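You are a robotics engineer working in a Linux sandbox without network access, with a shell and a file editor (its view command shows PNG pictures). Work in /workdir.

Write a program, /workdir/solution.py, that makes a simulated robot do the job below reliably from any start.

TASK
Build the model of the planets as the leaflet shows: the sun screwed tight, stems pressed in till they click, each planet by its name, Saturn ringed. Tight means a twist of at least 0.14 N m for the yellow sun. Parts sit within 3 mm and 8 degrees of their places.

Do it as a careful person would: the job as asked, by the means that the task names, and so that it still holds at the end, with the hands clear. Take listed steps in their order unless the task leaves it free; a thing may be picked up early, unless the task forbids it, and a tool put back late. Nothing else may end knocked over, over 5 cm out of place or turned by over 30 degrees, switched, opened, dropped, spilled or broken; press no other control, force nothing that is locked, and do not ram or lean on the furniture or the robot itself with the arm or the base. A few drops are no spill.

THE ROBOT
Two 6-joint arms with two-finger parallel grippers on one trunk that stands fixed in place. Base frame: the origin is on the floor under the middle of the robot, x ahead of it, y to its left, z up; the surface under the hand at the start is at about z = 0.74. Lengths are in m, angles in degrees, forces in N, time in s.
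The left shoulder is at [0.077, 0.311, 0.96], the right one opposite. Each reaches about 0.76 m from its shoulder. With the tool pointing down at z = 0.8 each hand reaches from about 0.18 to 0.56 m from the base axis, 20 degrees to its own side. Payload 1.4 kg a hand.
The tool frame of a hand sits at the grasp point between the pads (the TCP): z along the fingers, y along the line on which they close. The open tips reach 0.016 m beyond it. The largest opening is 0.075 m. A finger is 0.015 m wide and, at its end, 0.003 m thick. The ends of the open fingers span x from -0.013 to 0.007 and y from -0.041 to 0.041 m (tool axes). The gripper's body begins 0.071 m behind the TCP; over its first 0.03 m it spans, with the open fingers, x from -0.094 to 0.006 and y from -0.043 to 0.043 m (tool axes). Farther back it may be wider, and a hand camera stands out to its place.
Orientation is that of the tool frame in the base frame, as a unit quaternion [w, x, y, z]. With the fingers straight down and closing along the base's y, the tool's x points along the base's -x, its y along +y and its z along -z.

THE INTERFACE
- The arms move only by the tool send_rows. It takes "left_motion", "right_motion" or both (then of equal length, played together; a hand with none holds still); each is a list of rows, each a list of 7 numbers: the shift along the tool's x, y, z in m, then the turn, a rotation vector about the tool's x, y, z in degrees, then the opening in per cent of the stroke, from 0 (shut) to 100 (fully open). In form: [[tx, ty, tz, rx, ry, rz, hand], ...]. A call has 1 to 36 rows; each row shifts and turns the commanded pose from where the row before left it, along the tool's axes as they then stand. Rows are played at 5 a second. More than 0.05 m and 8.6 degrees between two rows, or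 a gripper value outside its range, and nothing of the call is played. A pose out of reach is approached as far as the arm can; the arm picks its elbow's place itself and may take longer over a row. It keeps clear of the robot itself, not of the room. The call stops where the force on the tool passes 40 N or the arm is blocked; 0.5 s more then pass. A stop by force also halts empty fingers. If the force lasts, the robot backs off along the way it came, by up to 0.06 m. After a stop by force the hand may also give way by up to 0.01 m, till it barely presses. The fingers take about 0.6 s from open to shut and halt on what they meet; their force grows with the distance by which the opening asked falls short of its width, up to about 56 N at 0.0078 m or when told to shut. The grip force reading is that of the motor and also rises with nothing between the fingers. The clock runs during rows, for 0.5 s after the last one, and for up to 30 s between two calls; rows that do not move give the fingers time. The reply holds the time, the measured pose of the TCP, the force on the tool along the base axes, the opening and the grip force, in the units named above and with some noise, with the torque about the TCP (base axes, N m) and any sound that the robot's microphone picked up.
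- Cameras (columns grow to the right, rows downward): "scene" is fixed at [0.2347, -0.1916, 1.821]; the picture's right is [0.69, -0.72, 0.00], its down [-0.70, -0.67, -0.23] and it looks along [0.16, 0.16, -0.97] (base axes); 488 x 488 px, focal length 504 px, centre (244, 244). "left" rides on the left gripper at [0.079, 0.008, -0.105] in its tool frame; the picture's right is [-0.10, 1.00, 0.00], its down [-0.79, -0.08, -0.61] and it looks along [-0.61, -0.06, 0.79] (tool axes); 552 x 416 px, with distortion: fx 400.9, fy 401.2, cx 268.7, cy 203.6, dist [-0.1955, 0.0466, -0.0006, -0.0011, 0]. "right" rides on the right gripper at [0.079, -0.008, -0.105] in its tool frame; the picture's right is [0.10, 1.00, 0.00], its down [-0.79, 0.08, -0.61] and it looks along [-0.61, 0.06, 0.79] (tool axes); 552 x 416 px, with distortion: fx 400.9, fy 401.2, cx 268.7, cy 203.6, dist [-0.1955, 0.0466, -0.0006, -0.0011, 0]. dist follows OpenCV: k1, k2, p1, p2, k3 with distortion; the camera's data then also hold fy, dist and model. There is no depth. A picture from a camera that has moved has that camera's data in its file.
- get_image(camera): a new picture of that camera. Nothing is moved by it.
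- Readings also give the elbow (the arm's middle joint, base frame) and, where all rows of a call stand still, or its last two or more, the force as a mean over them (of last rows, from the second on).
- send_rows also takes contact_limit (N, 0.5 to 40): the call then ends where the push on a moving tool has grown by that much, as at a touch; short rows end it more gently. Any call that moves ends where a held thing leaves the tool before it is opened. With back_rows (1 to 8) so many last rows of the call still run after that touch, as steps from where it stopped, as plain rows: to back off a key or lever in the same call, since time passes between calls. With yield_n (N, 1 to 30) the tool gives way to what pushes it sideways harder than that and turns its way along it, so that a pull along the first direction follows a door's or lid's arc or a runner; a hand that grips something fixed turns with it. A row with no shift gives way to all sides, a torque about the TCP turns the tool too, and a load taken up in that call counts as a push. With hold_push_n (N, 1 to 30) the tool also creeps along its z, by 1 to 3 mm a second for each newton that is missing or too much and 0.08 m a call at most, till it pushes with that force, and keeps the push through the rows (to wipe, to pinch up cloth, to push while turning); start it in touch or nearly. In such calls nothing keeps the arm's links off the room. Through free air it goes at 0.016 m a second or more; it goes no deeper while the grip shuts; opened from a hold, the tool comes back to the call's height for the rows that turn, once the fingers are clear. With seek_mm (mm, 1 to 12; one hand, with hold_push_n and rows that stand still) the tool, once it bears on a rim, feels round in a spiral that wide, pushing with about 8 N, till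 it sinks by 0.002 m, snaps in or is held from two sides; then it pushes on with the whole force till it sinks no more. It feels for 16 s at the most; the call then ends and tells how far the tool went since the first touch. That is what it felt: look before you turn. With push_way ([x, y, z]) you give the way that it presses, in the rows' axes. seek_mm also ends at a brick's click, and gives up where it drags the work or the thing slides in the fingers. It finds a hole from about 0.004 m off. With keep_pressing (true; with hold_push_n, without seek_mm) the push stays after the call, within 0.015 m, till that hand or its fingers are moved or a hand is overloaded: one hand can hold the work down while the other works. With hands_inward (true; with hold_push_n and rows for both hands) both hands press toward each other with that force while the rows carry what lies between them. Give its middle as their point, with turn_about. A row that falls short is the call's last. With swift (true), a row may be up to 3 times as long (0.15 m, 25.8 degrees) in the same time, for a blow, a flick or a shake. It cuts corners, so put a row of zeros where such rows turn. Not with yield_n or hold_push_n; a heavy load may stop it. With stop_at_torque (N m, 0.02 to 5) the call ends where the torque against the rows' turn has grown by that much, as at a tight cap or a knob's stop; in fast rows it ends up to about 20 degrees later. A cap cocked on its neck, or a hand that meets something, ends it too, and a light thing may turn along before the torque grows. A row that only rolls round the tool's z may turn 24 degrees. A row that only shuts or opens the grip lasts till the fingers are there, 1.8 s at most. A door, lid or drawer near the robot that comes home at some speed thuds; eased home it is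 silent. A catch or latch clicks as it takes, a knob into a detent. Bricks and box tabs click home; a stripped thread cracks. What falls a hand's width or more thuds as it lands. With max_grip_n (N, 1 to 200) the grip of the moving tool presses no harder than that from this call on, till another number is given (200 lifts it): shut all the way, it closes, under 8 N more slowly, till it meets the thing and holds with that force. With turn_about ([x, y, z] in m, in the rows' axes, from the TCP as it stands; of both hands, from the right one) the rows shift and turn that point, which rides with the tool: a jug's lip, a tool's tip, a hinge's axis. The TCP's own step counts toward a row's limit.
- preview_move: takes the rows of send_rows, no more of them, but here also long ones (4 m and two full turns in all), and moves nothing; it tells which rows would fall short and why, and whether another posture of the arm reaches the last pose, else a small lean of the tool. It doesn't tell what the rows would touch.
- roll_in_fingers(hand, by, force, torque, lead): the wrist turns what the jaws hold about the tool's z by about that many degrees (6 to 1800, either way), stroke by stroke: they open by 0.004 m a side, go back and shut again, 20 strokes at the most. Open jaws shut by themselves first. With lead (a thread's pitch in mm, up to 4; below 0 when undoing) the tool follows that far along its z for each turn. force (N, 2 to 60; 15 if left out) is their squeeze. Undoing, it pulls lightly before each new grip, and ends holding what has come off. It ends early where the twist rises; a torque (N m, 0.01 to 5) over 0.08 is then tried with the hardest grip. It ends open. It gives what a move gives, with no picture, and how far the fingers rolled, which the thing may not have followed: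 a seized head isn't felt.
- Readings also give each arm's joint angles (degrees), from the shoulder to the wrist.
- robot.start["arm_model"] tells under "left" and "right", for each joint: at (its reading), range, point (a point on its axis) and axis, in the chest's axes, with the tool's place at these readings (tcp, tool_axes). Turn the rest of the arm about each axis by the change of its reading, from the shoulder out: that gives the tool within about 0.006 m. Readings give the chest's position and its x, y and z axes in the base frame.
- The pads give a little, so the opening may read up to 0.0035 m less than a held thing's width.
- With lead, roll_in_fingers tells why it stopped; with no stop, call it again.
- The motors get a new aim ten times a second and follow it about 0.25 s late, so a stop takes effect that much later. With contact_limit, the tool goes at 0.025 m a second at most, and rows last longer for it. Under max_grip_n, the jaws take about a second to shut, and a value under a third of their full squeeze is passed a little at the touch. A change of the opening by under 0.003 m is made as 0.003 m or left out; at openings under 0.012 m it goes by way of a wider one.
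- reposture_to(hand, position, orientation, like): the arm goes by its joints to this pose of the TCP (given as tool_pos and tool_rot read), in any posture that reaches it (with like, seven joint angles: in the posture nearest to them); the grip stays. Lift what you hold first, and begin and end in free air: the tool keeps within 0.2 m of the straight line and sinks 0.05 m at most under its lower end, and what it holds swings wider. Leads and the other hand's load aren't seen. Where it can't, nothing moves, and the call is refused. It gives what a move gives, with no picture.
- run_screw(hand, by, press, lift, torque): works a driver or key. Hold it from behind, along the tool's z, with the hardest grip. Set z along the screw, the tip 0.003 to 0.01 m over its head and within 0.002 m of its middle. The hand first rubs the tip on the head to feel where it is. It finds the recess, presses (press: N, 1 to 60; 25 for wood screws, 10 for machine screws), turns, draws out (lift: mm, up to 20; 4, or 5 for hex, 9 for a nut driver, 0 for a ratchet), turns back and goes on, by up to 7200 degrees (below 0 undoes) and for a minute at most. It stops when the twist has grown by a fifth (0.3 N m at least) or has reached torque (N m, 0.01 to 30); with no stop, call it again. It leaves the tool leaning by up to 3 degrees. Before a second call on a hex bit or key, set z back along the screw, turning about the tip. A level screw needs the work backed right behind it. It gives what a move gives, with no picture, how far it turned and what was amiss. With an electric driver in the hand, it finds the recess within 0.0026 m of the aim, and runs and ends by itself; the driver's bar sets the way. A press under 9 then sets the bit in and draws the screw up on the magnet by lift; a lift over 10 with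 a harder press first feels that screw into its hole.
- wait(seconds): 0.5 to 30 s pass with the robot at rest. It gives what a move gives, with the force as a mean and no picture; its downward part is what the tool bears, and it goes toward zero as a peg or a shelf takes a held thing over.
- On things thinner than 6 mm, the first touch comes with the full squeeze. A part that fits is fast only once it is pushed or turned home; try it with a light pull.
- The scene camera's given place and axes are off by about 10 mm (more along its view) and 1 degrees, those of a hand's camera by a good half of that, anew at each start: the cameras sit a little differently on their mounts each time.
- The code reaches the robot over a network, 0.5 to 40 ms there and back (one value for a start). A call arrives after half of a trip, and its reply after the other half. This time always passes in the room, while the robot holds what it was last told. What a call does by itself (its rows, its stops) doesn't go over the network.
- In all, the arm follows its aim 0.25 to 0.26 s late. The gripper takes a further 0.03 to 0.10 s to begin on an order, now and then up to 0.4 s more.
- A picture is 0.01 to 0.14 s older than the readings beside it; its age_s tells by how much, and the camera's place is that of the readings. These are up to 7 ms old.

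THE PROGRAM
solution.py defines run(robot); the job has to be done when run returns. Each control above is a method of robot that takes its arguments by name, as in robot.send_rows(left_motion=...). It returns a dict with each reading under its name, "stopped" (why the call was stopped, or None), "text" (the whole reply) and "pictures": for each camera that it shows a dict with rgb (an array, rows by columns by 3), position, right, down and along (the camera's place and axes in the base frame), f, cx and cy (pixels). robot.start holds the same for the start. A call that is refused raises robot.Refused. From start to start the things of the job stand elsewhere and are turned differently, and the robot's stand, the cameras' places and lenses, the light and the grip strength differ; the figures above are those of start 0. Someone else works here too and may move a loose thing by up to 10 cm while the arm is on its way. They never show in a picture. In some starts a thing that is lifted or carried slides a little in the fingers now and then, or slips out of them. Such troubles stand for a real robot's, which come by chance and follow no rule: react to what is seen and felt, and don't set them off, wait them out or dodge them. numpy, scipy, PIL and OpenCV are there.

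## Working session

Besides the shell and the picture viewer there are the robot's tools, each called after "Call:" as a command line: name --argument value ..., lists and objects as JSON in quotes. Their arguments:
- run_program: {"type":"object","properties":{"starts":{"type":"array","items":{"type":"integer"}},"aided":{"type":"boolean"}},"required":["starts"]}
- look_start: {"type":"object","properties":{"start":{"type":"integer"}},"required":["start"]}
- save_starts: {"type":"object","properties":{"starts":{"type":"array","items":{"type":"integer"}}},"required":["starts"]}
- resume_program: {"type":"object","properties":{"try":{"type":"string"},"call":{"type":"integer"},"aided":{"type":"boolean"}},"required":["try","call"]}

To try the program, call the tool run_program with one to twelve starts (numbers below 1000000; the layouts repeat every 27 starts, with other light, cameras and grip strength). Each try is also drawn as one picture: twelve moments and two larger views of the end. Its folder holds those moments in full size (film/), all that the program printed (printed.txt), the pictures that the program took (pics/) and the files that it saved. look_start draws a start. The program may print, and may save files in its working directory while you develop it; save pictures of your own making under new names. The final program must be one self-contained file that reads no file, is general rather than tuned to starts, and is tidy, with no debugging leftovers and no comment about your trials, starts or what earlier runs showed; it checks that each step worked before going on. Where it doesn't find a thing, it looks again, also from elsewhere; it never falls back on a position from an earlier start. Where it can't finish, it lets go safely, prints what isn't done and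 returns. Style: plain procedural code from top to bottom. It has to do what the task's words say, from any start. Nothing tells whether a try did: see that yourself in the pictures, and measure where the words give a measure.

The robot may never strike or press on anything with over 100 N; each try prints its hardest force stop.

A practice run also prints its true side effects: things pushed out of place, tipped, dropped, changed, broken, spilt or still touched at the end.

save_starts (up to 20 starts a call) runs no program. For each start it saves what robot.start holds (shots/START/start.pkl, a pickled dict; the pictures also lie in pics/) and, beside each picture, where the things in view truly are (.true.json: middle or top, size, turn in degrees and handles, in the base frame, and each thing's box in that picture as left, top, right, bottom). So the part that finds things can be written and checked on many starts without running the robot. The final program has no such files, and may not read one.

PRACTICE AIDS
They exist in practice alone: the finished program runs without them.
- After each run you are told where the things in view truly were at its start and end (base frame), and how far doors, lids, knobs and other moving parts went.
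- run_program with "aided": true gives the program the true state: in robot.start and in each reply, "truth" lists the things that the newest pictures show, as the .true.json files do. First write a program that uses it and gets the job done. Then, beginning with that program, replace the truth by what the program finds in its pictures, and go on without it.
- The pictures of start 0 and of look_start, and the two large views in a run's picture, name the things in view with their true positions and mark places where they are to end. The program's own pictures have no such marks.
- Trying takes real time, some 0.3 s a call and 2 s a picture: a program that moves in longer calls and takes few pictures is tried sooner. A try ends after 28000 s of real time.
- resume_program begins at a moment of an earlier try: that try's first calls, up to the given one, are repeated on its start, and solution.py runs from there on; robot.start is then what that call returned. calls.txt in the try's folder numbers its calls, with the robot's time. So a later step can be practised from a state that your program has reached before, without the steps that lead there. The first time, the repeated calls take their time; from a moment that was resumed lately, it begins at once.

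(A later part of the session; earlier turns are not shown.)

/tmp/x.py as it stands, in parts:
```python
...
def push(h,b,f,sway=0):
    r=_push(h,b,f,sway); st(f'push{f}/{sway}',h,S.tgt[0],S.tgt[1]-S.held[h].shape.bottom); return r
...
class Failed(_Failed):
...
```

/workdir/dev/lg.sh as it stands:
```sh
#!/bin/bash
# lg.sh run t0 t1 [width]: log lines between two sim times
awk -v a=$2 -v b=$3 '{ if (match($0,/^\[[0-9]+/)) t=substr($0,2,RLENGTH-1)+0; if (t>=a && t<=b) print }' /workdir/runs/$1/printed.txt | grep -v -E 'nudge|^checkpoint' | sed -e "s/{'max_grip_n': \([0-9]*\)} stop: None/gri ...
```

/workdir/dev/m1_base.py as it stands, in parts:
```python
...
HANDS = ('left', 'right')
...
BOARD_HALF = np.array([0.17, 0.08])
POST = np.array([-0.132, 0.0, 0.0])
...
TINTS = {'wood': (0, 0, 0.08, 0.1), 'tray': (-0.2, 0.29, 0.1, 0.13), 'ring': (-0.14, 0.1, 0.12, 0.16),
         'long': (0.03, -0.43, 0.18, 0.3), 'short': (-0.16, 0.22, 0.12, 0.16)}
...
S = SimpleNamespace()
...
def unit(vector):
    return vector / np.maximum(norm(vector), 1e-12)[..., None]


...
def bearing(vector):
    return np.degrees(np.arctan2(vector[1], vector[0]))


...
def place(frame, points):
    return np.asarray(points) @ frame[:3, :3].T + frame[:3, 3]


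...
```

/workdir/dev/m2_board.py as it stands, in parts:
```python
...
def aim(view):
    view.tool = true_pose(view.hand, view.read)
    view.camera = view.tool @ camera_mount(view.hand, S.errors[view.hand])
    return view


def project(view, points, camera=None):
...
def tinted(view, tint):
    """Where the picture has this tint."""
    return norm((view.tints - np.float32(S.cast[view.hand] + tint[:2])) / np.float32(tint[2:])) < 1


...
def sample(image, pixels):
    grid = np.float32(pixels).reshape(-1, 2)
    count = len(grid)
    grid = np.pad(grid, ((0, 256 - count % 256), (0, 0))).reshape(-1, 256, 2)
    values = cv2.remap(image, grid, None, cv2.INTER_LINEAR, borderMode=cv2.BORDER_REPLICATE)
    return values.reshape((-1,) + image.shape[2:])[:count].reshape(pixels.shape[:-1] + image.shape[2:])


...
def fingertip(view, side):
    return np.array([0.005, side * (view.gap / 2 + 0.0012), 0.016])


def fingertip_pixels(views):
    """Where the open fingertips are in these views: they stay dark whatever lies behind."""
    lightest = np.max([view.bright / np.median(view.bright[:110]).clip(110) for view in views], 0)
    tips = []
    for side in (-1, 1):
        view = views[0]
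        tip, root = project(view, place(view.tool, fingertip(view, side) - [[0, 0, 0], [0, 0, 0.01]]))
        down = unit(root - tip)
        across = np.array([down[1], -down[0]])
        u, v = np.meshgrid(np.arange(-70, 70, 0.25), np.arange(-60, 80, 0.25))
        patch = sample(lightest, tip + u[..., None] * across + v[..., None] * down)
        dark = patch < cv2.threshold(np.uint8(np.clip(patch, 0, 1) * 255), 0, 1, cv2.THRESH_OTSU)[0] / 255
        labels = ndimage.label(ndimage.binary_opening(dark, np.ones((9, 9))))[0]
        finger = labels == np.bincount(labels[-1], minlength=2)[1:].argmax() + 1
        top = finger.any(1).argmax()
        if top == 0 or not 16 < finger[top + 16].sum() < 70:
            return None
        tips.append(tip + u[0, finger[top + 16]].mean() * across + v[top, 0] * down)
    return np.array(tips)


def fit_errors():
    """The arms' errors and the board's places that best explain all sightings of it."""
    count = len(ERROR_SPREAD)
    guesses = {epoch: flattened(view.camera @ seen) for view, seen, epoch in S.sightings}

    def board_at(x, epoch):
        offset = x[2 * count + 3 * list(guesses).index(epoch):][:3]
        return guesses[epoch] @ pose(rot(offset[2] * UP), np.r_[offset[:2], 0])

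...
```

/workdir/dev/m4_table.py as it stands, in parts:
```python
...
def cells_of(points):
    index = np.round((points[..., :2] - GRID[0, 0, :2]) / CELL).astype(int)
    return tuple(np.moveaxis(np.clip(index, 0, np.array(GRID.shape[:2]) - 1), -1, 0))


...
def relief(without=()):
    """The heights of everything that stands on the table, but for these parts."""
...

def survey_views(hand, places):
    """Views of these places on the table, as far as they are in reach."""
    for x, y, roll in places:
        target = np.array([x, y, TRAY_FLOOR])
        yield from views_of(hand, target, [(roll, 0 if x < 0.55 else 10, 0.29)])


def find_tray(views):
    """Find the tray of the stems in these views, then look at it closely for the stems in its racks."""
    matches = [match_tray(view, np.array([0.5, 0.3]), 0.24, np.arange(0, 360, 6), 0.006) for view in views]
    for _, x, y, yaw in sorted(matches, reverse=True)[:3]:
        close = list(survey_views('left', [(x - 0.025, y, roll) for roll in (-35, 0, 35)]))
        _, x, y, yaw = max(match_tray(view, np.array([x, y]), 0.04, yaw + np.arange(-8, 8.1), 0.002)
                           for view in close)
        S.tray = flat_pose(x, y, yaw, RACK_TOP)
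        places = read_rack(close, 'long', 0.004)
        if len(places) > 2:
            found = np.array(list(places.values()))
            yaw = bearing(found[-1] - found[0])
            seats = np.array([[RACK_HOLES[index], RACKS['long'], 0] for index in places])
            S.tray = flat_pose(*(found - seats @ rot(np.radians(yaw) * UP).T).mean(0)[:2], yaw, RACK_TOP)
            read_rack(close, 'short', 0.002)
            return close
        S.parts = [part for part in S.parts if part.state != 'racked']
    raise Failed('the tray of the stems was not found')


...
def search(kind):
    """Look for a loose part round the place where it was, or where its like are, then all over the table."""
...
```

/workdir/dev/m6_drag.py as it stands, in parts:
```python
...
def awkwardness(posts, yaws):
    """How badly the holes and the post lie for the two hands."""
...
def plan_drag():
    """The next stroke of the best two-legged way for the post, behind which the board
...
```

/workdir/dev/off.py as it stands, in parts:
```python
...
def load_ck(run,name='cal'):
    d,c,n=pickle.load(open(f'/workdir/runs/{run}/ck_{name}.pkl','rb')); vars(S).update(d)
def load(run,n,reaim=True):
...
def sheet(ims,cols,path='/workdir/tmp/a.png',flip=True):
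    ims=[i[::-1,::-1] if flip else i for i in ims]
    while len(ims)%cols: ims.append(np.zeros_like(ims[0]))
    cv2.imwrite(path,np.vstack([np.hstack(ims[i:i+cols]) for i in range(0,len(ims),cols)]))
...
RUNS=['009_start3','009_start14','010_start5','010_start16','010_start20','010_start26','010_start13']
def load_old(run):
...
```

Call:
run_program --starts '[0]'

```text
start 0: the program ran to its end; ended at 16 s after 255 calls; force stops 0; side effects: none; picture: runs/041_start0/film.png
truly, at the start (base frame, m): planet board middle [0.437, 0.004, 0.77], turned -168.0 degrees; grey planet middle [0.516, -0.325, 0.754], turned -90.0 degrees; cream planet middle [0.451, -0.245, 0.757], turned -90.0 degrees; blue planet middle [0.584, -0.326, 0.757], turned -90.0 degrees; red planet middle [0.516, -0.245, 0.755], turned -90.0 degrees; orange planet middle [0.656, -0.246, 0.766], turned -90.0 degrees; planet ring middle [0.635, 0.358, 0.755], turned -92.0 degrees; beige planet middle [0.656, -0.326, 0.762], turned -90.0 degrees; teal planet middle [0.451, -0.325, 0.76], turned -90.0 degrees; purple planet middle [0.584, -0.246, 0.759], turned -90.0 degrees; short silver stem middle [0.358, 0.221, 0.746], turned 57.0 degrees; long gold stem middle [0.437, 0.354, 0.786], turned -92.0 degrees; short silver stem middle [0.48, 0.283, 0.771], turned -92.0 degrees; long gold stem middle [0.482, 0.353, 0.786], turned -92.0 degrees; short silver stem middle [0.525, 0.282, 0.771], turned -92.0 degrees; long gold stem middle [0.527, 0.352, 0.786], turned -92.0 degrees
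truly, at the end (base frame, m): planet board middle [0.437, 0.004, 0.77], turned -168.0 degrees; grey planet middle [0.516, -0.325, 0.754], turned -90.0 degrees; cream planet middle [0.451, -0.245, 0.757], turned -90.0 degrees; blue planet middle [0.584, -0.326, 0.757], turned -90.0 degrees; red planet middle [0.516, -0.245, 0.755], turned -90.0 degrees; orange planet middle [0.656, -0.246, 0.766], turned -90.0 degrees; planet ring middle [0.635, 0.358, 0.755], turned -92.0 degrees; beige planet middle [0.656, -0.326, 0.762], turned -90.0 degrees; teal planet middle [0.451, -0.325, 0.76], turned -90.0 degrees; purple planet middle [0.584, -0.246, 0.759], turned -90.0 degrees; short silver stem middle [0.358, 0.221, 0.746], turned 57.0 degrees; long gold stem middle [0.437, 0.354, 0.786], turned -92.0 degrees; short silver stem middle [0.48, 0.283, 0.771], turned -92.0 degrees; long gold stem middle [0.482, 0.353, 0.786], turned -92.0 degrees; short silver stem middle [0.525, 0.282, 0.771], turned -92.0 degrees; long gold stem middle [0.527, 0.352, 0.786], turned -92.0 degrees
4 room53', 'z0.785 x0.185 hullx0.077 lowx0.150 camz0.884 room48']  short: row 1 (row 1: the arm would meet the robot's body; short by 0.005 m and 2.0 degree
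-0.02 60 0 ['z0.755 x0.209 hullx0.129 lowx0.154 camz0.854 room-1', 'z0.785 x0.209 hullx0.129 lowx0.154 camz0.884 room-1']  short: row 1 (row 1: joint 6 at its end (1 is at the shoulder); short by 0.004 m and 1.0 
-0.02 -90 0 ['z0.755 x0.205 hullx0.145 lowx0.145 camz0.854 room51', 'z0.785 x0.205 hullx0.145 lowx0.145 camz0.884 room46']  short: row 1 (row 1: the arm would meet the robot's body; short by 0.004 m and 2.0 degree
-0.02 -90 15 ['z0.755 x0.205 hullx0.145 lowx0.145 camz0.826 room57', 'z0.785 x0.201 hullx0.141 lowx0.141 camz0.856 room58']  short: row 1 (row 1: the arm would meet the robot's body; short by 0.007 m and 5.0 degree
-0.02 -30 25 ['z0.755 x0.298 hullx0.152 lowx0.152 camz0.804 room59', 'z0.785 x0.291 hullx0.144 lowx0.148 camz0.834 room59']  short: row 1 (row 1: the arm would meet the robot's body; short by 0.011 m and 4.0 degree
0.2 20 10 ['z0.755 x0.279 hullx0.149 lowx0.151 camz0.836 room33', 'z0.785 x0.193 hullx0.063 lowx0.156 camz0.866 room18']  short: row 1 (row 1: the arm would meet the robot's body; short by 0.003 m and 0.0 degree
0.2 -30 10 ['z0.755 x0.271 hullx0.145 lowx0.148 camz0.836 room31', 'z0.785 x0.205 hullx0.079 lowx0.160 camz0.866 room20']  short: row 1 (row 1: the arm would meet the robot's body; short by 0.009 m and 2.0 degree
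0.2 -30 0 ['z0.755 x0.193 hullx0.085 lowx0.158 camz0.854 room25', 'z0.785 x0.185 hullx0.077 lowx0.150 camz0.884 room26']  short: row 1 (row 1: the arm would meet the robot's body; short by 0.006 m and 2.0 degree
0.2 60 0 ['z0.755 x0.201 hullx0.121 lowx0.146 camz0.854 room17', 'z0.785 x0.201 hullx0.121 lowx0.146 camz0.884 room19']  short: row 1 (row 1: the arm would meet the robot's body; short by 0.006 m and 1.0 degree
0.2 -90 0 ['z0.755 x0.205 hullx0.145 lowx0.145 camz0.854 room24', 'z0.785 x0.205 hullx0.145 lowx0.145 camz0.884 room26']  short: row 1 (row 1: the arm would meet the robot's body; short by 0.004 m and 2.0 degree
0.2 -90 15 ['z0.755 x0.205 hullx0.145 lowx0.145 camz0.826 room15', 'z0.785 x0.201 hullx0.141 lowx0.141 camz0.856 room17']  short: row 1 (row 1: the arm would meet the robot's body; short by 0.008 m and 5.0 degree
0.2 -30 25 ['z0.755 x0.298 hullx0.152 lowx0.152 camz0.804 room22', 'z0.785 x0.291 hullx0.144 lowx0.148 camz0.834 room22']  short: row 1 (row 1: the arm would meet the robot's body; short by 0.012 m and 4.0 degree
```

```bash
cd /workdir
cat > dev/ins.py <<'E'
import sys,re
for run in sys.argv[1:]:
    seq=[]
    for l in open(f'/workdir/runs/{run}/printed.txt'):
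        m=re.search(r'push([\d.]+)/([\d.]+) off \[(.*?)\]',l)
        if m:
            o=[float(x) for x in m[3].split()]; seq.append(f"{m[1]}{'s' if m[2]!='0' else ''}:{o[2]:.1f}"+(f"({(o[0]**2+o[1]**2)**.5:.0f})" if o[0]**2+o[1]**2>4 else ''))
        if 'sunk? True' in l: seq.append('|')
        if 'DONE' in l or 'FAILED' in l:
            if seq: print(run[4:],l.split('] ')[1][:26].strip(),' '.join(seq[:9]+['..']*(len(seq)>12)+seq[9:][-3:]))
            seq=[]
E
python3 dev/ins.py 040_start59 040_start60 040_start41 040_start47| sed 's/DONE set_//' | cut -c1-150
```

```text
start59 DONE screw_sun 338 s, wall 4:-2.3 5s:-4.5(2) | 5:-5.0
start59 stem_Venus 41 s, 4:-6.1 | 4:-10.1 5:-10.7 8:-11.4 11:-11.7 14:-12.9
start59 stem_Mars 72 s, w 4:-2.0(2) 5s:-1.9(12) 4:-2.1(3) 5s:-7.5(3) | 4:-9.9 5:-10.8 8:-11.4 11:-11.8 14:-12.4(3) 17:-13.6
start59 stem_Saturn 44 s, 4:-10.3(3) | 4:-9.9 5:-10.2 8:-11.1 11:-12.1(2)
start59 stem_Neptune 78 s 4:-3.1 5s:-2.4(16) 4:-2.8(3) 5s:-9.9 | 4:-11.8 5:-12.3 8:-13.0 11:-13.8 14:-14.5 17:-16.1
start59 stem_Mercury 69 s 4:-1.6(3) 5s:-1.6(9) 4:-2.5 5s:-5.4 | 4:-8.6 5:-9.7 8:-10.0 11:-10.3 14:-10.6 17:-11.7
start59 stem_Earth 55 s, 4:-2.7 5s:-6.1 | 4:-9.1 5:-9.3 8:-9.6 11:-9.9 14:-11.3
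start59 stem_Jupiter 47 s 4:-6.3 | 4:-10.2 5:-10.7 8:-11.0 11:-11.5 14:-12.8
start60 DONE screw_sun 336 s, wall 4:-3.9 | 5:-4.1
start60 stem_Venus 151 s, 4:-5.2 | 4:-9.4 5:-9.9 8:-10.1 11:-10.5 14:-11.5
start60 stem_Mars 45 s, w 4:-8.8 | 4:-9.7 5:-9.9 8:-10.2 11:-10.7 14:-12.2
start60 stem_Saturn 48 s, 4:-10.2 | 4:-10.5 5:-10.7 8:-11.2 11:-11.7 14:-12.5 17:-13.5
start60 stem_Neptune 48 s 4:-10.4 | 4:-10.1 5:-10.3 8:-11.1 11:-11.7 14:-13.3
start60 FAILED the stem for Mercur 4:-4.8 | 4:-8.3 5:-8.8 8:-9.3 11:-9.3 14:-9.3 17:-9.3 20:-9.3 .. 26:-9.3 29:-9.3 32:-9.3
start60 stem_Mercury 252 4:-7.4(3) 5s:-8.2 | 5:-8.4 5s:-8.5 5s:-8.8 7s:-9.1 4:-5.8 | .. 5:-9.4 8:-9.8 11:-10.8
start60 stem_Earth 45 s, 4:-7.6 | 4:-8.6 5:-8.8 8:-9.0 11:-9.3 14:-9.8 17:-10.8(2)
start60 stem_Jupiter 42 s 4:-8.0 | 4:-9.0 5:-9.4 8:-9.9 11:-10.3 14:-10.7 17:-12.1
start60 stem_Uranus 50 s, 4:-9.5 | 4:-9.9 5:-10.1 8:-10.8 11:-11.3 14:-12.2 17:-13.4
start60 planet_Venus 45 s 4:-8.2 | 8:-8.6
start60 planet_Mars 54 s, 4:-3.8 5s:-9.0 | 8:-10.8
start60 planet_Saturn 51 4:-8.8 | 8:-9.9
start60 planet_Neptune 48 4:-9.1 | 8:-10.6
start60 ring 48 s, wall 1 2.5:-1.0(2)
start60 planet_Mercury 48 4:-8.1 | 8:-9.1
start60 planet_Earth 48 s 4:-7.6 | 8:-9.8
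start41 FAILED the sun part is not 4:-4.5 | 5:-4.7
start41 stem_Venus 193 s, 4:-2.4 5s:-7.2 | 4:-11.1 5:-11.6 8:-12.1 11:-12.5 14:-13.7
start41 stem_Mars 48 s, w 4:-4.5 | 4:-10.8 5:-11.8 8:-12.7 11:-13.1(3) 14:-14.5
start41 FAILED the stem for Saturn 4:-3.6 | 4:-3.5(2) 5:-3.7(2) 8:-4.4(3) 11:-4.9(3) 14:-5.1(3) 17:-5.6(4) 20:-6.3(4) 23:-7.3(6) 26:-9.0(8)
start41 FAILED the long part did n 4:-9.4(2) 5s:-9.5(2) 4:0.9 5s:-8.5(11) 4:-5.2(5) 5s:-14.3(14) 4:-9.4(11) 5s:-14.6(13) 4:-7.7(15) .. 5s:-16.3(10) 4:
start41 stem_Saturn 485 s 4:-3.4 5s:-9.1 | 4:-10.8 5:-11.1 8:-11.6 11:-12.5 14:-14.1(3)
start47 DONE screw_sun 378 s, wall 4:-5.3 | 5:-4.6
start47 stem_Venus 492 s, 4:-8.3 | 4:-9.5 5:-9.7 8:-10.3 11:-10.8 14:-12.0
start47 stem_Mars 46 s, w 4:-8.4 | 4:-10.9 5:-11.2 8:-12.1 11:-12.6 14:-13.0 17:-14.3
start47 stem_Saturn 51 s, 4:-8.6 | 4:-10.9 5:-11.0 8:-11.8 11:-12.6 14:-13.0 17:-14.5
start47 stem_Neptune 47 s 4:-9.5 | 4:-9.2 5:-9.5 8:-10.2 11:-11.2 14:-12.6(2)
start47 stem_Mercury 44 s 4:-10.1 | 4:-10.7 5:-10.9 8:-11.4 11:-11.9 14:-12.5 17:-13.8
start47 stem_Earth 49 s, 4:-8.8 | 4:-9.9 5:-10.1 8:-10.6 11:-11.3 14:-12.7
start47 stem_Jupiter 51 s 4:-9.6 | 4:-10.0 5:-10.2 8:-11.4 11:-11.9 14:-12.5 17:-14.2
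start47 FAILED the short part did 4:-1.7(2) 5s:-1.9 4:-2.1(2) 5s:-2.2 4:-0.6(3) 5s:-1.0(4) 4:-1.9(2) 5s:-10.5(11) 4:1.0 .. 5s:0.8(6) 4:-1.5(6) 5s:-9.3
start47 stem_Uranus 1165 4:-1.9 5s:-0.6 4:-5.2 | 5:-10.1 4:-9.1(3) | 4:-9.1 5:-9.8 8:-10.3 11:-11.2 14:-12.9(2)
start47 planet_Venus 48 s 4:-7.6 | 8:-9.1
start47 planet_Mars 53 s, 4:-8.7 | 8:-9.4
start47 planet_Saturn 45 4:-8.3 | 8:-9.7
start47 FAILED Neptune is not in i 4:-3.2 5s:-7.4 | 8:-9.7
```

```bash
cd /workdir; for r in 040_start41 040_start47 040_start59 040_start60 038_start3; do echo $r; grep -E "sunk\?|SEAT|DONE set_stem_Venus" runs/$r/printed.txt | awk '/DONE/{exit} {print}' | head -4 | cut -c1-120; done; grep -h "sunk?" runs/040_start{59,60,41}/printed.txt | awk '{ $1="";$2=""; print}' | sed 's/est.*//' | tr -d '[]' | awk '{printf "%s:%s ", substr($2,1,1), $5}'; echo; dev/lg.sh 040_start47 2812 2892 170 | grep -v -E "held|placed" | cut -c1-200 | head -30
```

```text
040_start41
[500 c323] sunk? True [ 0.  0.3 -4.3] est [258.5 10.2 824.3] true ('planet board', [0.385, 0.071, 0.77], 0)
[503 c326] SEAT sun [ 1.2 -0.1 -3.2] ('planet board', [0.385, 0.071, 0.77], 0)
[1103 c690] sunk? False [-0.7 1.2 -2. ] est [304.  89.7 800.3] true ('long gold stem', [0.313, 0.088, 0.8], 1)
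[1113 c693] sunk? True [ 0.9 -0.5 -7.6] est [305.  88.4 795.1] true ('long gold stem', [0.315, 0.087, 0.795], 1)
040_start47
[406 c234] sunk? True [-0.  0.4 -4.5] est [294.  7.4 823.7] true ('planet board', [0.423, 0.042, 0.77], 0)
[409 c237] SEAT sun [ 0.3 -0.7 -4. ] ('planet board', [0.423, 0.042, 0.77], 0)
[1203 c756] sunk? True [-0.4 0.1 -7.4] est [385.7 77.9 793.9] true ('long gold stem', [0.387, 0.077, 0.792], 1)
040_start59
[284 c187] sunk? False [-0.5 -0.2 -2.1] est [271.9 227.2 824. ] true ('planet board', [0.347, 0.11, 0.77], 0)
[293 c190] sunk? True [ 0.4 -0.4 -4.8] est [270.4 227.2 821.6] true ('planet board', [0.346, 0.11, 0.77], 0)
[296 c193] SEAT sun [ 1.1 -0.9 -4.6] ('planet board', [0.346, 0.11, 0.77], 0)
[616 c410] sunk? True [-0.1 -0.1 -6.2] est [350.2 185.5 794.7] true ('long gold stem', [0.358, 0.181, 0.795], 0)
040_start60
[286 c201] sunk? True [-0.3 -0.2 -4. ] est [267.5 150.6 822.8] true ('planet board', [0.37, 0.062, 0.77], 0)
[290 c204] SEAT sun [-0. -0.6 -3.6] ('planet board', [0.37, 0.062, 0.77], 0)
[725 c481] sunk? True [-1.3 0.4 -5.3] est [354. 132.2 796.2] true ('long gold stem', [0.358, 0.133, 0.795], 1)
038_start3
[287 c206] sunk? False [ 0.7 -0.3 0.7] est [272.6 158.1 827.1] true ('planet board', [0.359, 0.067, 0.77], 0)
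[295 c209] sunk? False [ 3. -2.2 -1.1] est [274.6 156.7 825.4] true ('planet board', [0.359, 0.067, 0.77], 0)
[306 c226] sunk? False [ 0.6 -0.  0.8] est [271.7 157.6 827. ] true ('planet board', [0.359, 0.067, 0.77], 0)
[315 c229] sunk? False [ 2.6 -1.9 -1.1] est [274.2 156.7 825.3] true ('planet board', [0.359, 0.067, 0.77], 0)
F:-2.1 T:-4.8 T:-6.2 F:-1.8 F:-1.8 F:-1.9 T:-7.1 T:-8.9 F:-2.4 F:-1.3 F:-2.6 T:-10.2 F:-1.5 F:-1. F:-2.4 T:-5.5 F:-2.5 T:-6.3 T:-6.1 T:-4. T:-5.3 T:-8.7 T:-10.1 T:-9.6 T:-4.9 F:-7.4 T:-8.1 T:-6. T:-7.6 T:-8. T:-9.4 T:-7.3 F:-2.8 T:-9.4 T:-8.4 T:-9. T:-7.9 T:-7.3 T:-4.3 F:-2. T:-7.6 T:-4.2 T:-3. F:-9.4 F:-9.5 F:1. F:-7.9 F:-5.2 F:-14.4 F:-9.4 F:-14.6 F:-7.7 F:-11.1 F:-10. F:-13.9 F:-11.1 F:-13.3 F:-10.3 F:-15.3 F:-10.3 F:-13.7 F:-9.8 F:-16.2 F:-8. F:-12.3 F:-2.9 T:-10. 
[2812 c1974] shows Saturn 535 True
[2812 c1974] DONE set_planet_Saturn 45 s, wall 3073
[2817 c1976] travel r [ 553.9 -192.3 811.1] head53 tilt40 room60
[2817 c1977] v536 Neptune/loose ok q0.98 s1.00 at[ 558.2 -186.1 759.8] d[-1.  0.4 0.6] lean0.0 intool[25.9 -2.4 41.6]
[2821 c1982] v537 Neptune/loose ok q0.92 s1.00 at[ 558.2 -185.  760.2] d[-1.  0.6 0.2] lean0.0 intool[ 9.  1.1 21.3]
[2825 c1987] r grip200 F [-0.7, -1.1, 1.9] gap 0.0349 tool [ 556. -190.3 762.9] tilt40.3 cmd-read [-7.5 1.8 -6.5]
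[2829 c1992] r grip200 F [-0.5, -0.2, 1.5] gap 0.0281 tool [ 556. -190.  762.5] tilt40.0 cmd-read [-13.8  2.5 -10.5]
[2832 c1994] TOOK Neptune right tilt40 room60
[2837 c1997] travel r [385. -30.6 925. ] head40 tilt0 room5
[2840 c1999] travel r [547.1 103.7 884.6] head40 tilt40 room14
[2865 c2018] push4/0 off [-0.1 -0.1 -3.2] lean0.3 F [1.1, -0.3, 2.1] T [0.03, -0.04, -0.01]
[2865 c2019] sunk? False [ 0.5 -0.7 -1.5] est [550.5 106.5 842.5] true ('purple planet', [0.551, 0.103, 0.842], 6)
[2874 c2020] push5/3 off [ 0.6 -0.1 -7.4] lean0.3 F [4.2, 4.3, 2.9] T [-0.07, -0.04, 0.01]
[2874 c2021] sunk? True [ 0.7 -0.6 -7.4] est [550.6 107.1 836.6] true ('purple planet', [0.552, 0.103, 0.836], 6)
[2874 c2021] IN Neptune 34
[2878 c2022] push8/0 off [ 0. -0.9 -9.7] lean0.1 F [-6.9, -5.3, 6.5] T [-0.01, -0.14, -0.06]
[2884 c2024] SEAT Neptune [ 2.2 0.2 -5.8] ('purple planet', [0.552, 0.103, 0.836], 6)
[2885 c2025] r grip200 F [-1.9, -1.5, 0.2] gap 0.0432 tool [546.1 103.1 839.8] tilt40.6 cmd-read [3. 1.3 3.9]
[2886 c2027] shows Neptune 549 False
[2890 c2028] travel r [530.6 91.8 860.9] head40 tilt40 room35
[2890 c2029] shows Neptune 550 False
[2890 c2029] FAILED Neptune is not in its place confirm<leave<set_planet<persist<persist
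Setback: Neptune is not in its place
```

```bash
cd /workdir; for r in 040_start41 040_start47 040_start59 040_start60 038_start3; do echo $r; grep -E "TOOK|/held" runs/$r/printed.txt | awk '/TOOK/{t=$4" "$5" "$6; n=0; next} {n++; if(n==2){match($0,/intool\[[^]]*\]/); printf "%s %s %s; ", t, $5, substr($0,RSTART+6,RLENGTH-6)}}' | cut -c1-900; echo; done
```

```text
040_start41
sun left tilt25 q1.00/1.00 [-3.3 -0.2 4. ]; long left tilt15 q0.79/0.80 [ 9.7 0.2 56.2]; long left tilt15 q0.84/0.83 [ 7.9 0. 56.1]; long left tilt15 q0.80/0.82 [ 9.5 -0. 57.9]; long left tilt25 q0.70/0.82 [18.7 0.1 50.1]; long left tilt-35 q0.87/0.88 [35.2 0.1 41.1]; long left tilt-32 q0.88/0.88 [36.1 -0.5 40.3]; long left tilt-35 q0.88/0.87 [35.8 -0.1 41.1]; 

040_start47
sun left tilt25 q0.86/0.85 [-4.5 -1.7 3.7]; long left tilt15 q0.84/0.84 [10.4 -2. 56.8]; long left tilt15 q0.81/0.81 [ 9.6 -2.1 55.7]; long left tilt15 q0.83/0.84 [ 9.5 -2.1 56.9]; long left tilt20 q0.81/0.81 [14.4 -2.4 53.7]; short left tilt10 q0.62/0.71 [-0.2 -1.8 28. ]; short left tilt15 q0.70/0.65 [ 2. -1.9 29.4]; short left tilt15 q0.73/0.78 [ 3. -2. 30.4]; short left tilt-35 q0.36!/0.56 [10.7 -2.3 25. ]; short left tilt-35 q0.75/0.75 [ 8.8 -2.1 24.1]; short left tilt20 q0.70/0.70 [ 2.2 -1.7 26.8]; Venus right tilt15 q0.93/0.90 [-7.8 0.2 8.8]; Mars right tilt15 q1.00/1.00 [-2.9 0.2 10.2]; Saturn right tilt35 q0.77/0.85 [-3.2 0.2 5.7]; Neptune right tilt40 q0.81/0.87 [-2.8 0.1 5.4]; 

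040_start59
sun left tilt25 q0.84/0.82 [-4.2 -0.1 5.1]; long left tilt15 q0.79/0.82 [ 7.5 -0.2 56.6]; long left tilt15 q0.83/0.80 [ 8.6 -0.1 57.8]; long left tilt15 q0.81/0.84 [12.2 0. 58.9]; long left tilt15 q0.79/0.78 [10.8 -0.1 57.9]; short left tilt10 q0.54/0.60 [ 0.4 0. 27.9]; short left tilt15 q0.72/0.72 [ 1. 0. 27.]; short left tilt15 q0.53/0.54 [ 4.6 -0.1 29.6]; 

040_start60
sun left tilt25 q0.92/0.89 [-3.7 -0.3 4.4]; long left tilt15 q0.86/0.84 [ 9.3 -0.4 57.3]; long left tilt15 q0.88/0.88 [10.5 -0.3 57.3]; long left tilt15 q0.81/0.81 [ 9.8 -0.2 56.8]; long left tilt20 q0.92/0.89 [13.5 -0.2 56.3]; short left tilt15 q0.54/0.54 [ 1. -0.3 27.9]; short left tilt10 q0.57/0.54 [ 0.3 -0.2 28.5]; short left tilt15 q0.71/0.61 [ 1.5 -0.2 26.8]; short left tilt15 q0.55/0.57 [ 1.9 -0.1 28. ]; short left tilt15 q0.22!/0.70 [ 0.1 -0.2 26.7]; Venus right tilt15 q0.97/0.97 [-4.4 0.2 8.5]; Mars right tilt15 q1.00/1.00 [-2.1 0.5 11.3]; Saturn right tilt30 q0.83/0.85 [-2.7 0.4 3.3]; Neptune right tilt20 q0.85/0.88 [-2.4 0.4 5.7]; ring left tilt25 q0.86/0.88 [-3.4 -0.3 10.2]; Mercury right tilt15 q0.88/0.88 [-2.3 0.4 12.3]; Earth right tilt15 q0.78/0.97 [-1.2 0.4 7.9]; 

038_start3
sun left tilt25 q0.74/0.90 [-5.6 0.  7.1]; sun left tilt5 q0.83/0.88 [-3.2 0.1 6.7]; long left tilt15 q0.91/0.90 [10.7 0.1 59.3]; long left tilt15 q0.86/0.88 [10.3 -0.1 57.8]; long left tilt15 q0.87/0.91 [ 9.4 0.4 58.2]; long left tilt15 q0.87/0.89 [ 9.5 -0.3 58.3]; short left tilt10 q0.66/0.66 [ 0.6 -0.1 30.2]; short left tilt15 q0.88/0.85 [ 0.6 0. 28.7]; short left tilt15 q0.80/0.83 [ 4.2 0.1 30.7]; short left tilt-34 q0.65/0.61 [13.9 0.2 17.8]; 
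```

```bash
cd /workdir; cat > /tmp/t1.py <<'E'
exec(open('/workdir/dev/off.py').read())
ims=[]
for run in ('040_start47','040_start59'):
    load_ck(run,'take_stock')
    vs=[load(run,n) for n in range(1,40)]
    for h in HANDS:
        cal=[v for v in vs if v.hand==h and 'calibrate' in v.d['who']]
        px=fingertip_pixels(cal); v=cal[0]
        model=project(v,place(v.tool,[fingertip(v,s) for s in (-1,1)]))
        print(run,h,len(cal),[round(c.gap,4) for c in cal][:3],px.round(1).tolist(),(model-px).round(1).tolist(),(S.errors[h][15:]*1e3).round(1))
        L=np.max([c.bright/np.median(c.bright[:110]).clip(110) for c in cal],0)
        for p,m in zip(px,model):
            x,y=p.round().astype(int); c=cv2.resize(np.uint8(np.clip(L[y-30:y+30,x-30:x+30],0,1)*255),None,fx=5,fy=5,interpolation=cv2.INTER_CUBIC); c=cv2.cvtColor(c,cv2.COLOR_GRAY2BGR)
            for q,col in ((p,(0,0,255)),(m,(0,255,0))): cv2.circle(c,tuple(((q-[x-30,y-30]+.5)*5).astype(int).tolist()),3,col,-1)
            ims.append(c)
sheet(ims,4,flip=False)
E
python3 /tmp/t1.py
```

```text
040_start47 left 21 [0.0749, 0.0749, 0.0749] [[151.1, 152.2], [384.9, 152.9]] [[-1.0, 1.7], [0.2, -11.2]] [ -7.1  23.8 -29.8  -1.4   2.7  11.1]
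040_start47 right 9 [0.0749, 0.0749, 0.0749] [[154.8, 156.9], [378.0, 174.3]] [[0.1, -0.2], [-0.5, 0.2]] [-4.5 -2.4  3.8  0.5 -2.2  5. ]
040_start59 left 9 [0.0751, 0.0751, 0.0751] [[161.8, 177.3], [376.5, 160.7]] [[-0.2, 0.2], [-0.7, 0.3]] [-5.1  5.1 -6.   0.1 -3.4 -2.1]
040_start59 right 8 [0.0751, 0.0751, 0.0751] [[173.0, 159.9], [384.7, 180.3]] [[0.6, 0.2], [-0.2, -0.2]] [ -5.   -6.2 -13.   -3.9  -3.4  -2.9]
```

View /workdir/tmp/a.png

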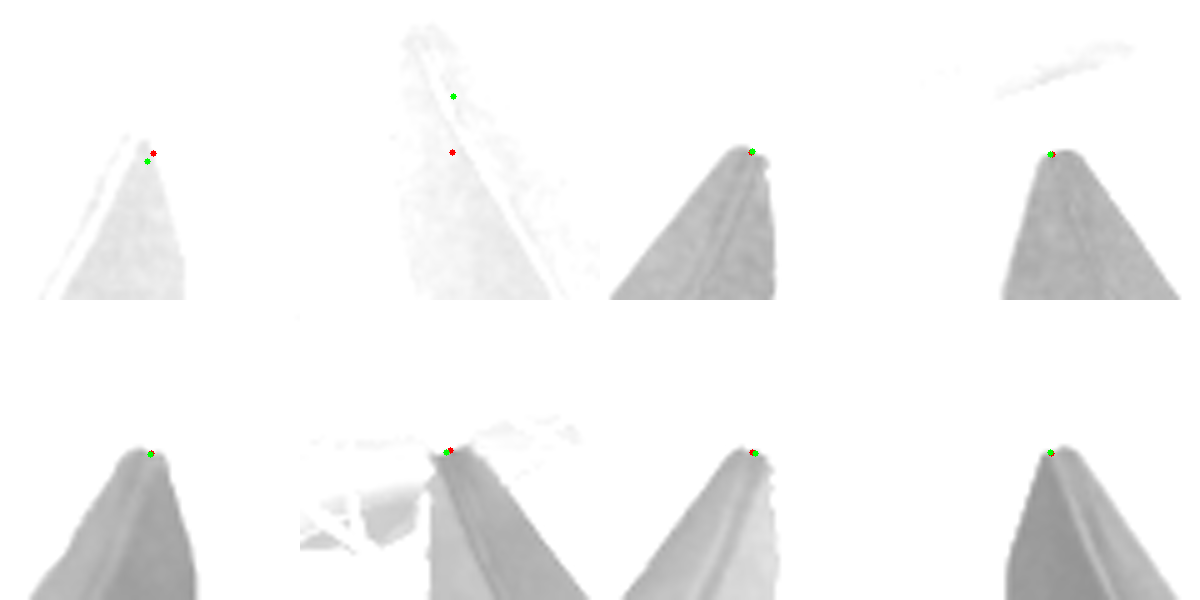

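```bash
cd /workdir; cat > /tmp/t1.py <<'E'
exec(open('/workdir/dev/off.py').read())
src=open('/workdir/dev/m2_board.py').read()
a=src.index('def fingertip_pixels'); b=src.index('def fit_errors')
old=fingertip_pixels
exec(src[a:b].replace("np.max([view.bright / np.median(view.bright[:110]).clip(110) for view in views], 0)","np.percentile([view.bright for view in views], 65, 0) / 255"))
ims=[]
for run in ['040_start47','040_start59','040_start41','040_start60','038_start3']+RUNS[1:]:
    if run in RUNS: vs=load_old(run)
    else:
        load_ck(run,'take_stock'); vs=[load(run,n) for n in range(1,55)]
    for h in HANDS:
        if run in RUNS: mine=[v for v in vs if v.hand==h]; cal,sur=mine[:9],mine[9:18]
        else:
            cal=[v for v in vs if v.hand==h and 'calibrate' in v.d['who']]
            sur=[v for v in vs if v.hand==h and 'survey_views' in v.d['who'] and 'find_tray' not in v.d['who']][:9]
        if not sur: continue
        po=old(cal); px=fingertip_pixels(sur); v=sur[0]
        print(run,h,len(sur),None if px is None else px.round(1).tolist(),None if po is None or px is None else (po-px).round(1).tolist())
        L=np.percentile([c.bright for c in sur],65,0)
        if px is not None and len(ims)<24:
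          for p in px:
            x,y=p.round().astype(int); c=cv2.resize(np.uint8(L[y-20:y+20,x-20:x+20]),None,fx=4,fy=4,interpolation=cv2.INTER_CUBIC); c=cv2.cvtColor(c,cv2.COLOR_GRAY2BGR)
            cv2.circle(c,tuple(((p-[x-20,y-20]+.5)*4).astype(int).tolist()),2,(0,0,255),-1); ims.append(c)
sheet(ims,8,flip=False)
E
python3 /tmp/t1.py
```

```text
040_start47 left 9 [[148.4, 148.5], [377.4, 127.2]] [[2.7, 3.7], [7.5, 25.8]]
040_start47 right 9 [[155.1, 156.5], [377.8, 174.1]] [[-0.3, 0.4], [0.2, 0.2]]
040_start59 left 9 [[162.2, 177.4], [376.0, 159.3]] [[-0.4, -0.1], [0.6, 1.4]]
040_start59 right 9 [[173.7, 159.9], [384.9, 179.4]] [[-0.7, 0.0], [-0.2, 0.9]]
040_start41 left 9 [[160.7, 157.6], [380.9, 137.9]] [[-0.4, 0.6], [0.0, -0.3]]
040_start41 right 9 [[156.6, 141.5], [372.5, 161.0]] [[-0.3, 1.0], [-0.3, -0.4]]
040_start60 left 9 [[155.9, 157.8], [367.7, 137.4]] [[0.5, 1.5], [0.5, 1.4]]
040_start60 right 9 [[181.6, 144.1], [385.2, 161.8]] [[-0.1, 0.2], [-0.0, 0.8]]
038_start3 left 9 [[144.5, 168.9], [368.6, 150.1]] [[-0.2, 1.0], [-0.2, 0.1]]
038_start3 right 9 [[161.3, 163.6], [376.7, 180.1]] [[-0.4, 0.7], [-0.1, 0.8]]
009_start14 left 6 [[159.3, 178.7], [368.1, 162.3]] [[-0.4, 0.4], [0.6, -0.2]]
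009_start14 right 6 [[155.2, 148.5], [387.2, 165.5]] [[-0.2, 0.5], [0.3, 0.4]]
010_start5 left 6 [[145.0, 190.8], [369.1, 171.5]] [[-0.3, 0.4], [-0.3, 0.4]]
010_start5 right 6 [[154.1, 145.2], [369.0, 163.2]] [[0.0, 0.3], [-0.1, 0.8]]
010_start16 left 6 [[177.3, 165.5], [387.9, 160.4]] [[-10.4, 31.8], [-2.9, 5.3]]
010_start16 right 6 [[154.0, 147.4], [370.7, 166.4]] [[-0.2, 1.0], [-0.1, 0.6]]
010_start20 left 6 None None
010_start20 right 6 [[153.0, 153.5], [365.9, 170.9]] [[-0.2, 0.7], [0.0, -0.3]]
010_start26 left 6 None None
010_start26 right 6 [[163.2, 145.4], [374.0, 164.1]] [[0.0, 0.3], [-0.4, -0.1]]
010_start13 left 6 [[143.0, 167.9], [374.0, 139.1]] [[-0.2, 0.7], [0.2, 8.1]]
010_start13 right 6 [[148.5, 167.6], [375.1, 183.6]] [[0.3, 1.2], [0.2, 1.8]]
```

View /workdir/tmp/a.png

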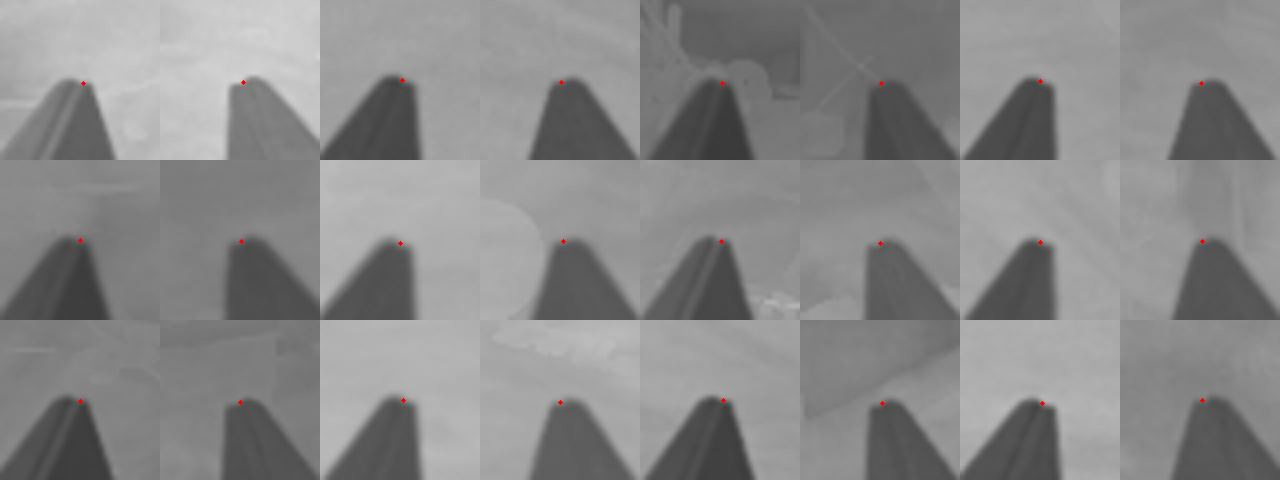

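```bash
cd /workdir; python3 - <<'E'
p='/workdir/dev/m2_board.py'; s=open(p).read()
a=s.index('def fingertip_pixels'); b=s.index('def fit_errors')
s=s[:a]+'''def fingertip_pixels(views):
    """Where the open fingertips are in the picture, from those views that have bare wood behind them."""
    tips = []
    for side in (-1, 1):
        tip, root = project(views[0], place(views[0].tool, fingertip(views[0], side) - [[0, 0, 0], [0, 0, 0.01]]))
        down = unit(root - tip)
        across = np.array([down[1], -down[0]])
        u, v = np.meshgrid(np.arange(-50, 50, 0.25), np.arange(-50, 60, 0.25))
        pixels = tip + u[..., None] * across + v[..., None] * down
        best = sorted(views, key=lambda view: sample(np.uint8(tinted(view, TINTS['wood'])), pixels).sum())[-3:]
        patch = np.uint8(np.median([sample(view.rgb[..., 0], pixels) for view in best], 0))
        dark = patch < cv2.threshold(patch, 0, 1, cv2.THRESH_OTSU)[0]
        labels = ndimage.label(ndimage.binary_opening(dark, np.ones((9, 9))))[0]
        finger = labels == np.bincount(labels[-1], minlength=2)[1:].argmax() + 1
        top = finger.any(1).argmax()
        if not 0 < top < 400 or not 16 < finger[top + 16].sum() < 70:
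            raise Failed('the fingertips were not seen')
        tips.append(tip + u[0, finger[top + 16]].mean() * across + v[top, 0] * down)
    return np.array(tips)


'''+s[b:]
open(p,'w').write(s)
E
cat > /tmp/t1.py <<'E'
exec(open('/workdir/dev/off.py').read())
ims=[]
for run in ['040_start47','040_start59','040_start41','040_start60','038_start3']+RUNS[1:]:
    if run in RUNS: vs=load_old(run)
    else:
        load_ck(run,'take_stock'); vs=[load(run,n) for n in range(1,55)]
        vs=[v for v in vs if ('calibrate' in v.d['who'] or 'survey_views' in v.d['who']) and 'find_tray' not in v.d['who']]
    for h in HANDS:
        mine=[v for v in vs if v.hand==h and v.gap>0.07]
        S.errors[h][15:]=0; [aim(v) for v in mine]
        try: px=fingertip_pixels(mine)
        except Failed: print(run,h,'FAIL'); continue
        v=mine[0]; m=project(v,place(v.tool,[fingertip(v,s) for s in (-1,1)]))
        print(run,h,len(mine),px.round(1).tolist(),(px-m).round(0).tolist())
E
python3 /tmp/t1.py
```

```text
040_start47 left 32 [[147.9, 148.3], [377.5, 127.1]] [[-15.0, -23.0], [-2.0, -26.0]]
040_start47 right 18 [[155.1, 156.4], [377.9, 174.1]] [[-5.0, 3.0], [3.0, 2.0]]
040_start59 left 18 [[162.1, 177.2], [376.1, 160.1]] [[-0.0, 7.0], [-3.0, 8.0]]
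040_start59 right 19 [[173.9, 160.0], [385.0, 179.6]] [[16.0, 7.0], [12.0, 9.0]]
040_start41 left 19 [[160.2, 157.5], [381.3, 138.0]] [[-4.0, -13.0], [1.0, -15.0]]
040_start41 right 21 [[156.3, 141.6], [372.5, 161.3]] [[-3.0, -12.0], [-2.0, -10.0]]
040_start60 left 20 [[155.6, 157.6], [367.6, 137.5]] [[-8.0, -13.0], [-13.0, -15.0]]
040_start60 right 18 [[182.0, 144.1], [385.4, 162.0]] [[23.0, -8.0], [11.0, -8.0]]
038_start3 left 18 [[144.0, 168.6], [368.3, 150.5]] [[-18.0, -1.0], [-10.0, -1.0]]
038_start3 right 18 [[161.5, 163.8], [376.7, 180.4]] [[3.0, 12.0], [4.0, 10.0]]
009_start14 left 15 [[159.1, 178.7], [368.0, 162.7]] [[-5.0, 9.0], [-13.0, 11.0]]
009_start14 right 15 [[154.9, 148.6], [387.5, 165.6]] [[-4.0, -4.0], [13.0, -5.0]]
010_start5 left 15 [[144.6, 190.8], [368.8, 172.0]] [[-18.0, 21.0], [-11.0, 20.0]]
010_start5 right 15 [[154.1, 145.2], [368.9, 163.8]] [[-5.0, -8.0], [-5.0, -7.0]]
010_start16 left 15 [[167.4, 179.9], [388.1, 160.3]] [[6.0, 9.0], [10.0, 8.0]]
010_start16 right 15 [[153.7, 147.8], [370.6, 166.2]] [[-5.0, -5.0], [-3.0, -5.0]]
010_start20 left 15 [[158.5, 167.1], [367.9, 149.8]] [[-3.0, -3.0], [-11.0, -2.0]]
010_start20 right 15 [[152.9, 153.6], [365.4, 171.0]] [[-6.0, 0.0], [-8.0, -1.0]]
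010_start26 left 15 [[172.1, 165.4], [384.6, 145.5]] [[10.0, -5.0], [7.0, -7.0]]
010_start26 right 15 [[163.2, 145.7], [373.7, 164.3]] [[5.0, -7.0], [0.0, -7.0]]
010_start13 left 15 [[142.6, 168.0], [373.5, 146.4]] [[-21.0, -2.0], [-6.0, -5.0]]
010_start13 right 15 [[148.5, 167.7], [375.0, 184.6]] [[-11.0, 16.0], [1.0, 14.0]]
```

```bash
cd /workdir; cat > /tmp/t2.py <<'E'
exec(open('/workdir/dev/off.py').read())
ims=[]
for run in ['040_start47','040_start41','040_start59','040_start60']:
    load_ck(run,'take_stock'); H=relief(); b0=S.board
    aw=lambda b: awkwardness(place(b,POST)[:2],np.array(bearing(b[:3,0])))
    t=time.time(); st=plan_drag(); t=time.time()-t
    load_ck(run,'bring_board_near'); b1=S.board
    print(run,b0[:2,3],round(bearing(b0[:3,0])),round(aw(b0),1),'->',b1[:2,3],round(bearing(b1[:3,0])),round(aw(b1),1),st,round(t,1))
    im=cv2.applyColorMap(np.uint8(np.clip((H-0.738)/0.06,0,1)**.6*255),cv2.COLORMAP_TURBO)
    c=np.array(cells_of(place(b1,np.array([[1,1,0],[1,-1,0],[-1,-1,0],[-1,1,0]])*np.r_[BOARD_HALF,0]))).T[:,::-1]
    cv2.polylines(im,[np.int32(c)],True,(255,255,255),1); cv2.circle(im,tuple(int(v) for v in cells_of(place(b1,POST))[::-1]),4,(255,255,255),1)
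    ims.append(im[::-1,::-1].copy())
sheet(ims,2,flip=False)
E
python3 /tmp/t2.py; grep -E "travel|board|grip25" runs/040_start47/printed.txt | sed -n 1,12p | cut -c1-150
```

```text
040_start47 [0.4508 0.0981] -1 28.2 -> [0.421  0.0437] 16 18.0 [-0.005  -0.0735  0.    ] 0.5
040_start41 [0.471  0.1248] -9 35.0 -> [0.3772 0.0741] 29 16.4 [-0.0142 -0.0275  0.    ] 0.5
040_start59 [0.5107 0.1407] -115 38.5 -> [0.3386 0.1142] -60 6.5 [-0.09   -0.0013  0.    ] 0.5
040_start60 [0.5104 0.0288] -65 30.2 -> [0.3641 0.0608] -43 4.2 [-0.071  -0.0553  0.    ] 0.6
[181 c106] board [450.8 98.1 762. ] -1.1 parts post[319 101 762] long[442 387 785] long[483 397 786] long[528 396 786] long[574 395 786] short[481 325
[213 c108] travel l [314.3 104.3 830.8] head-38 tilt15 room53
[236 c125] travel l [303.9 44.1 830.9] head-46 tilt15 room59
[258 c142] travel l [291.6 13.5 830.8] head-51 tilt15 room58
[258 c143] FAILED the post part is not where it was come_to<drag_post<bring_board_near<persist<persist
[344 c197] board [421.  43.7 761.9] 15.6 parts post[294   8 762] long[441 403 785] long[488 399 787] long[528 396 786] long[574 395 786] short[480 326
[344 c197] DONE bring_board_near 162 s, wall 339
checkpoint bring_board_near call 197 t 343.7
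[373 c199] travel l [632.6 314.4 822.9] head1 tilt25 room26
[394 c219] travel l [249.4 63.7 925. ] head-51 tilt0 room25
[397 c221] travel l [291.3 14. 871. ] head-51 tilt25 room59
[406 c234] sunk? True [-0.  0.4 -4.5] est [294.  7.4 823.7] true ('planet board', [0.423, 0.042, 0.77], 0)
```

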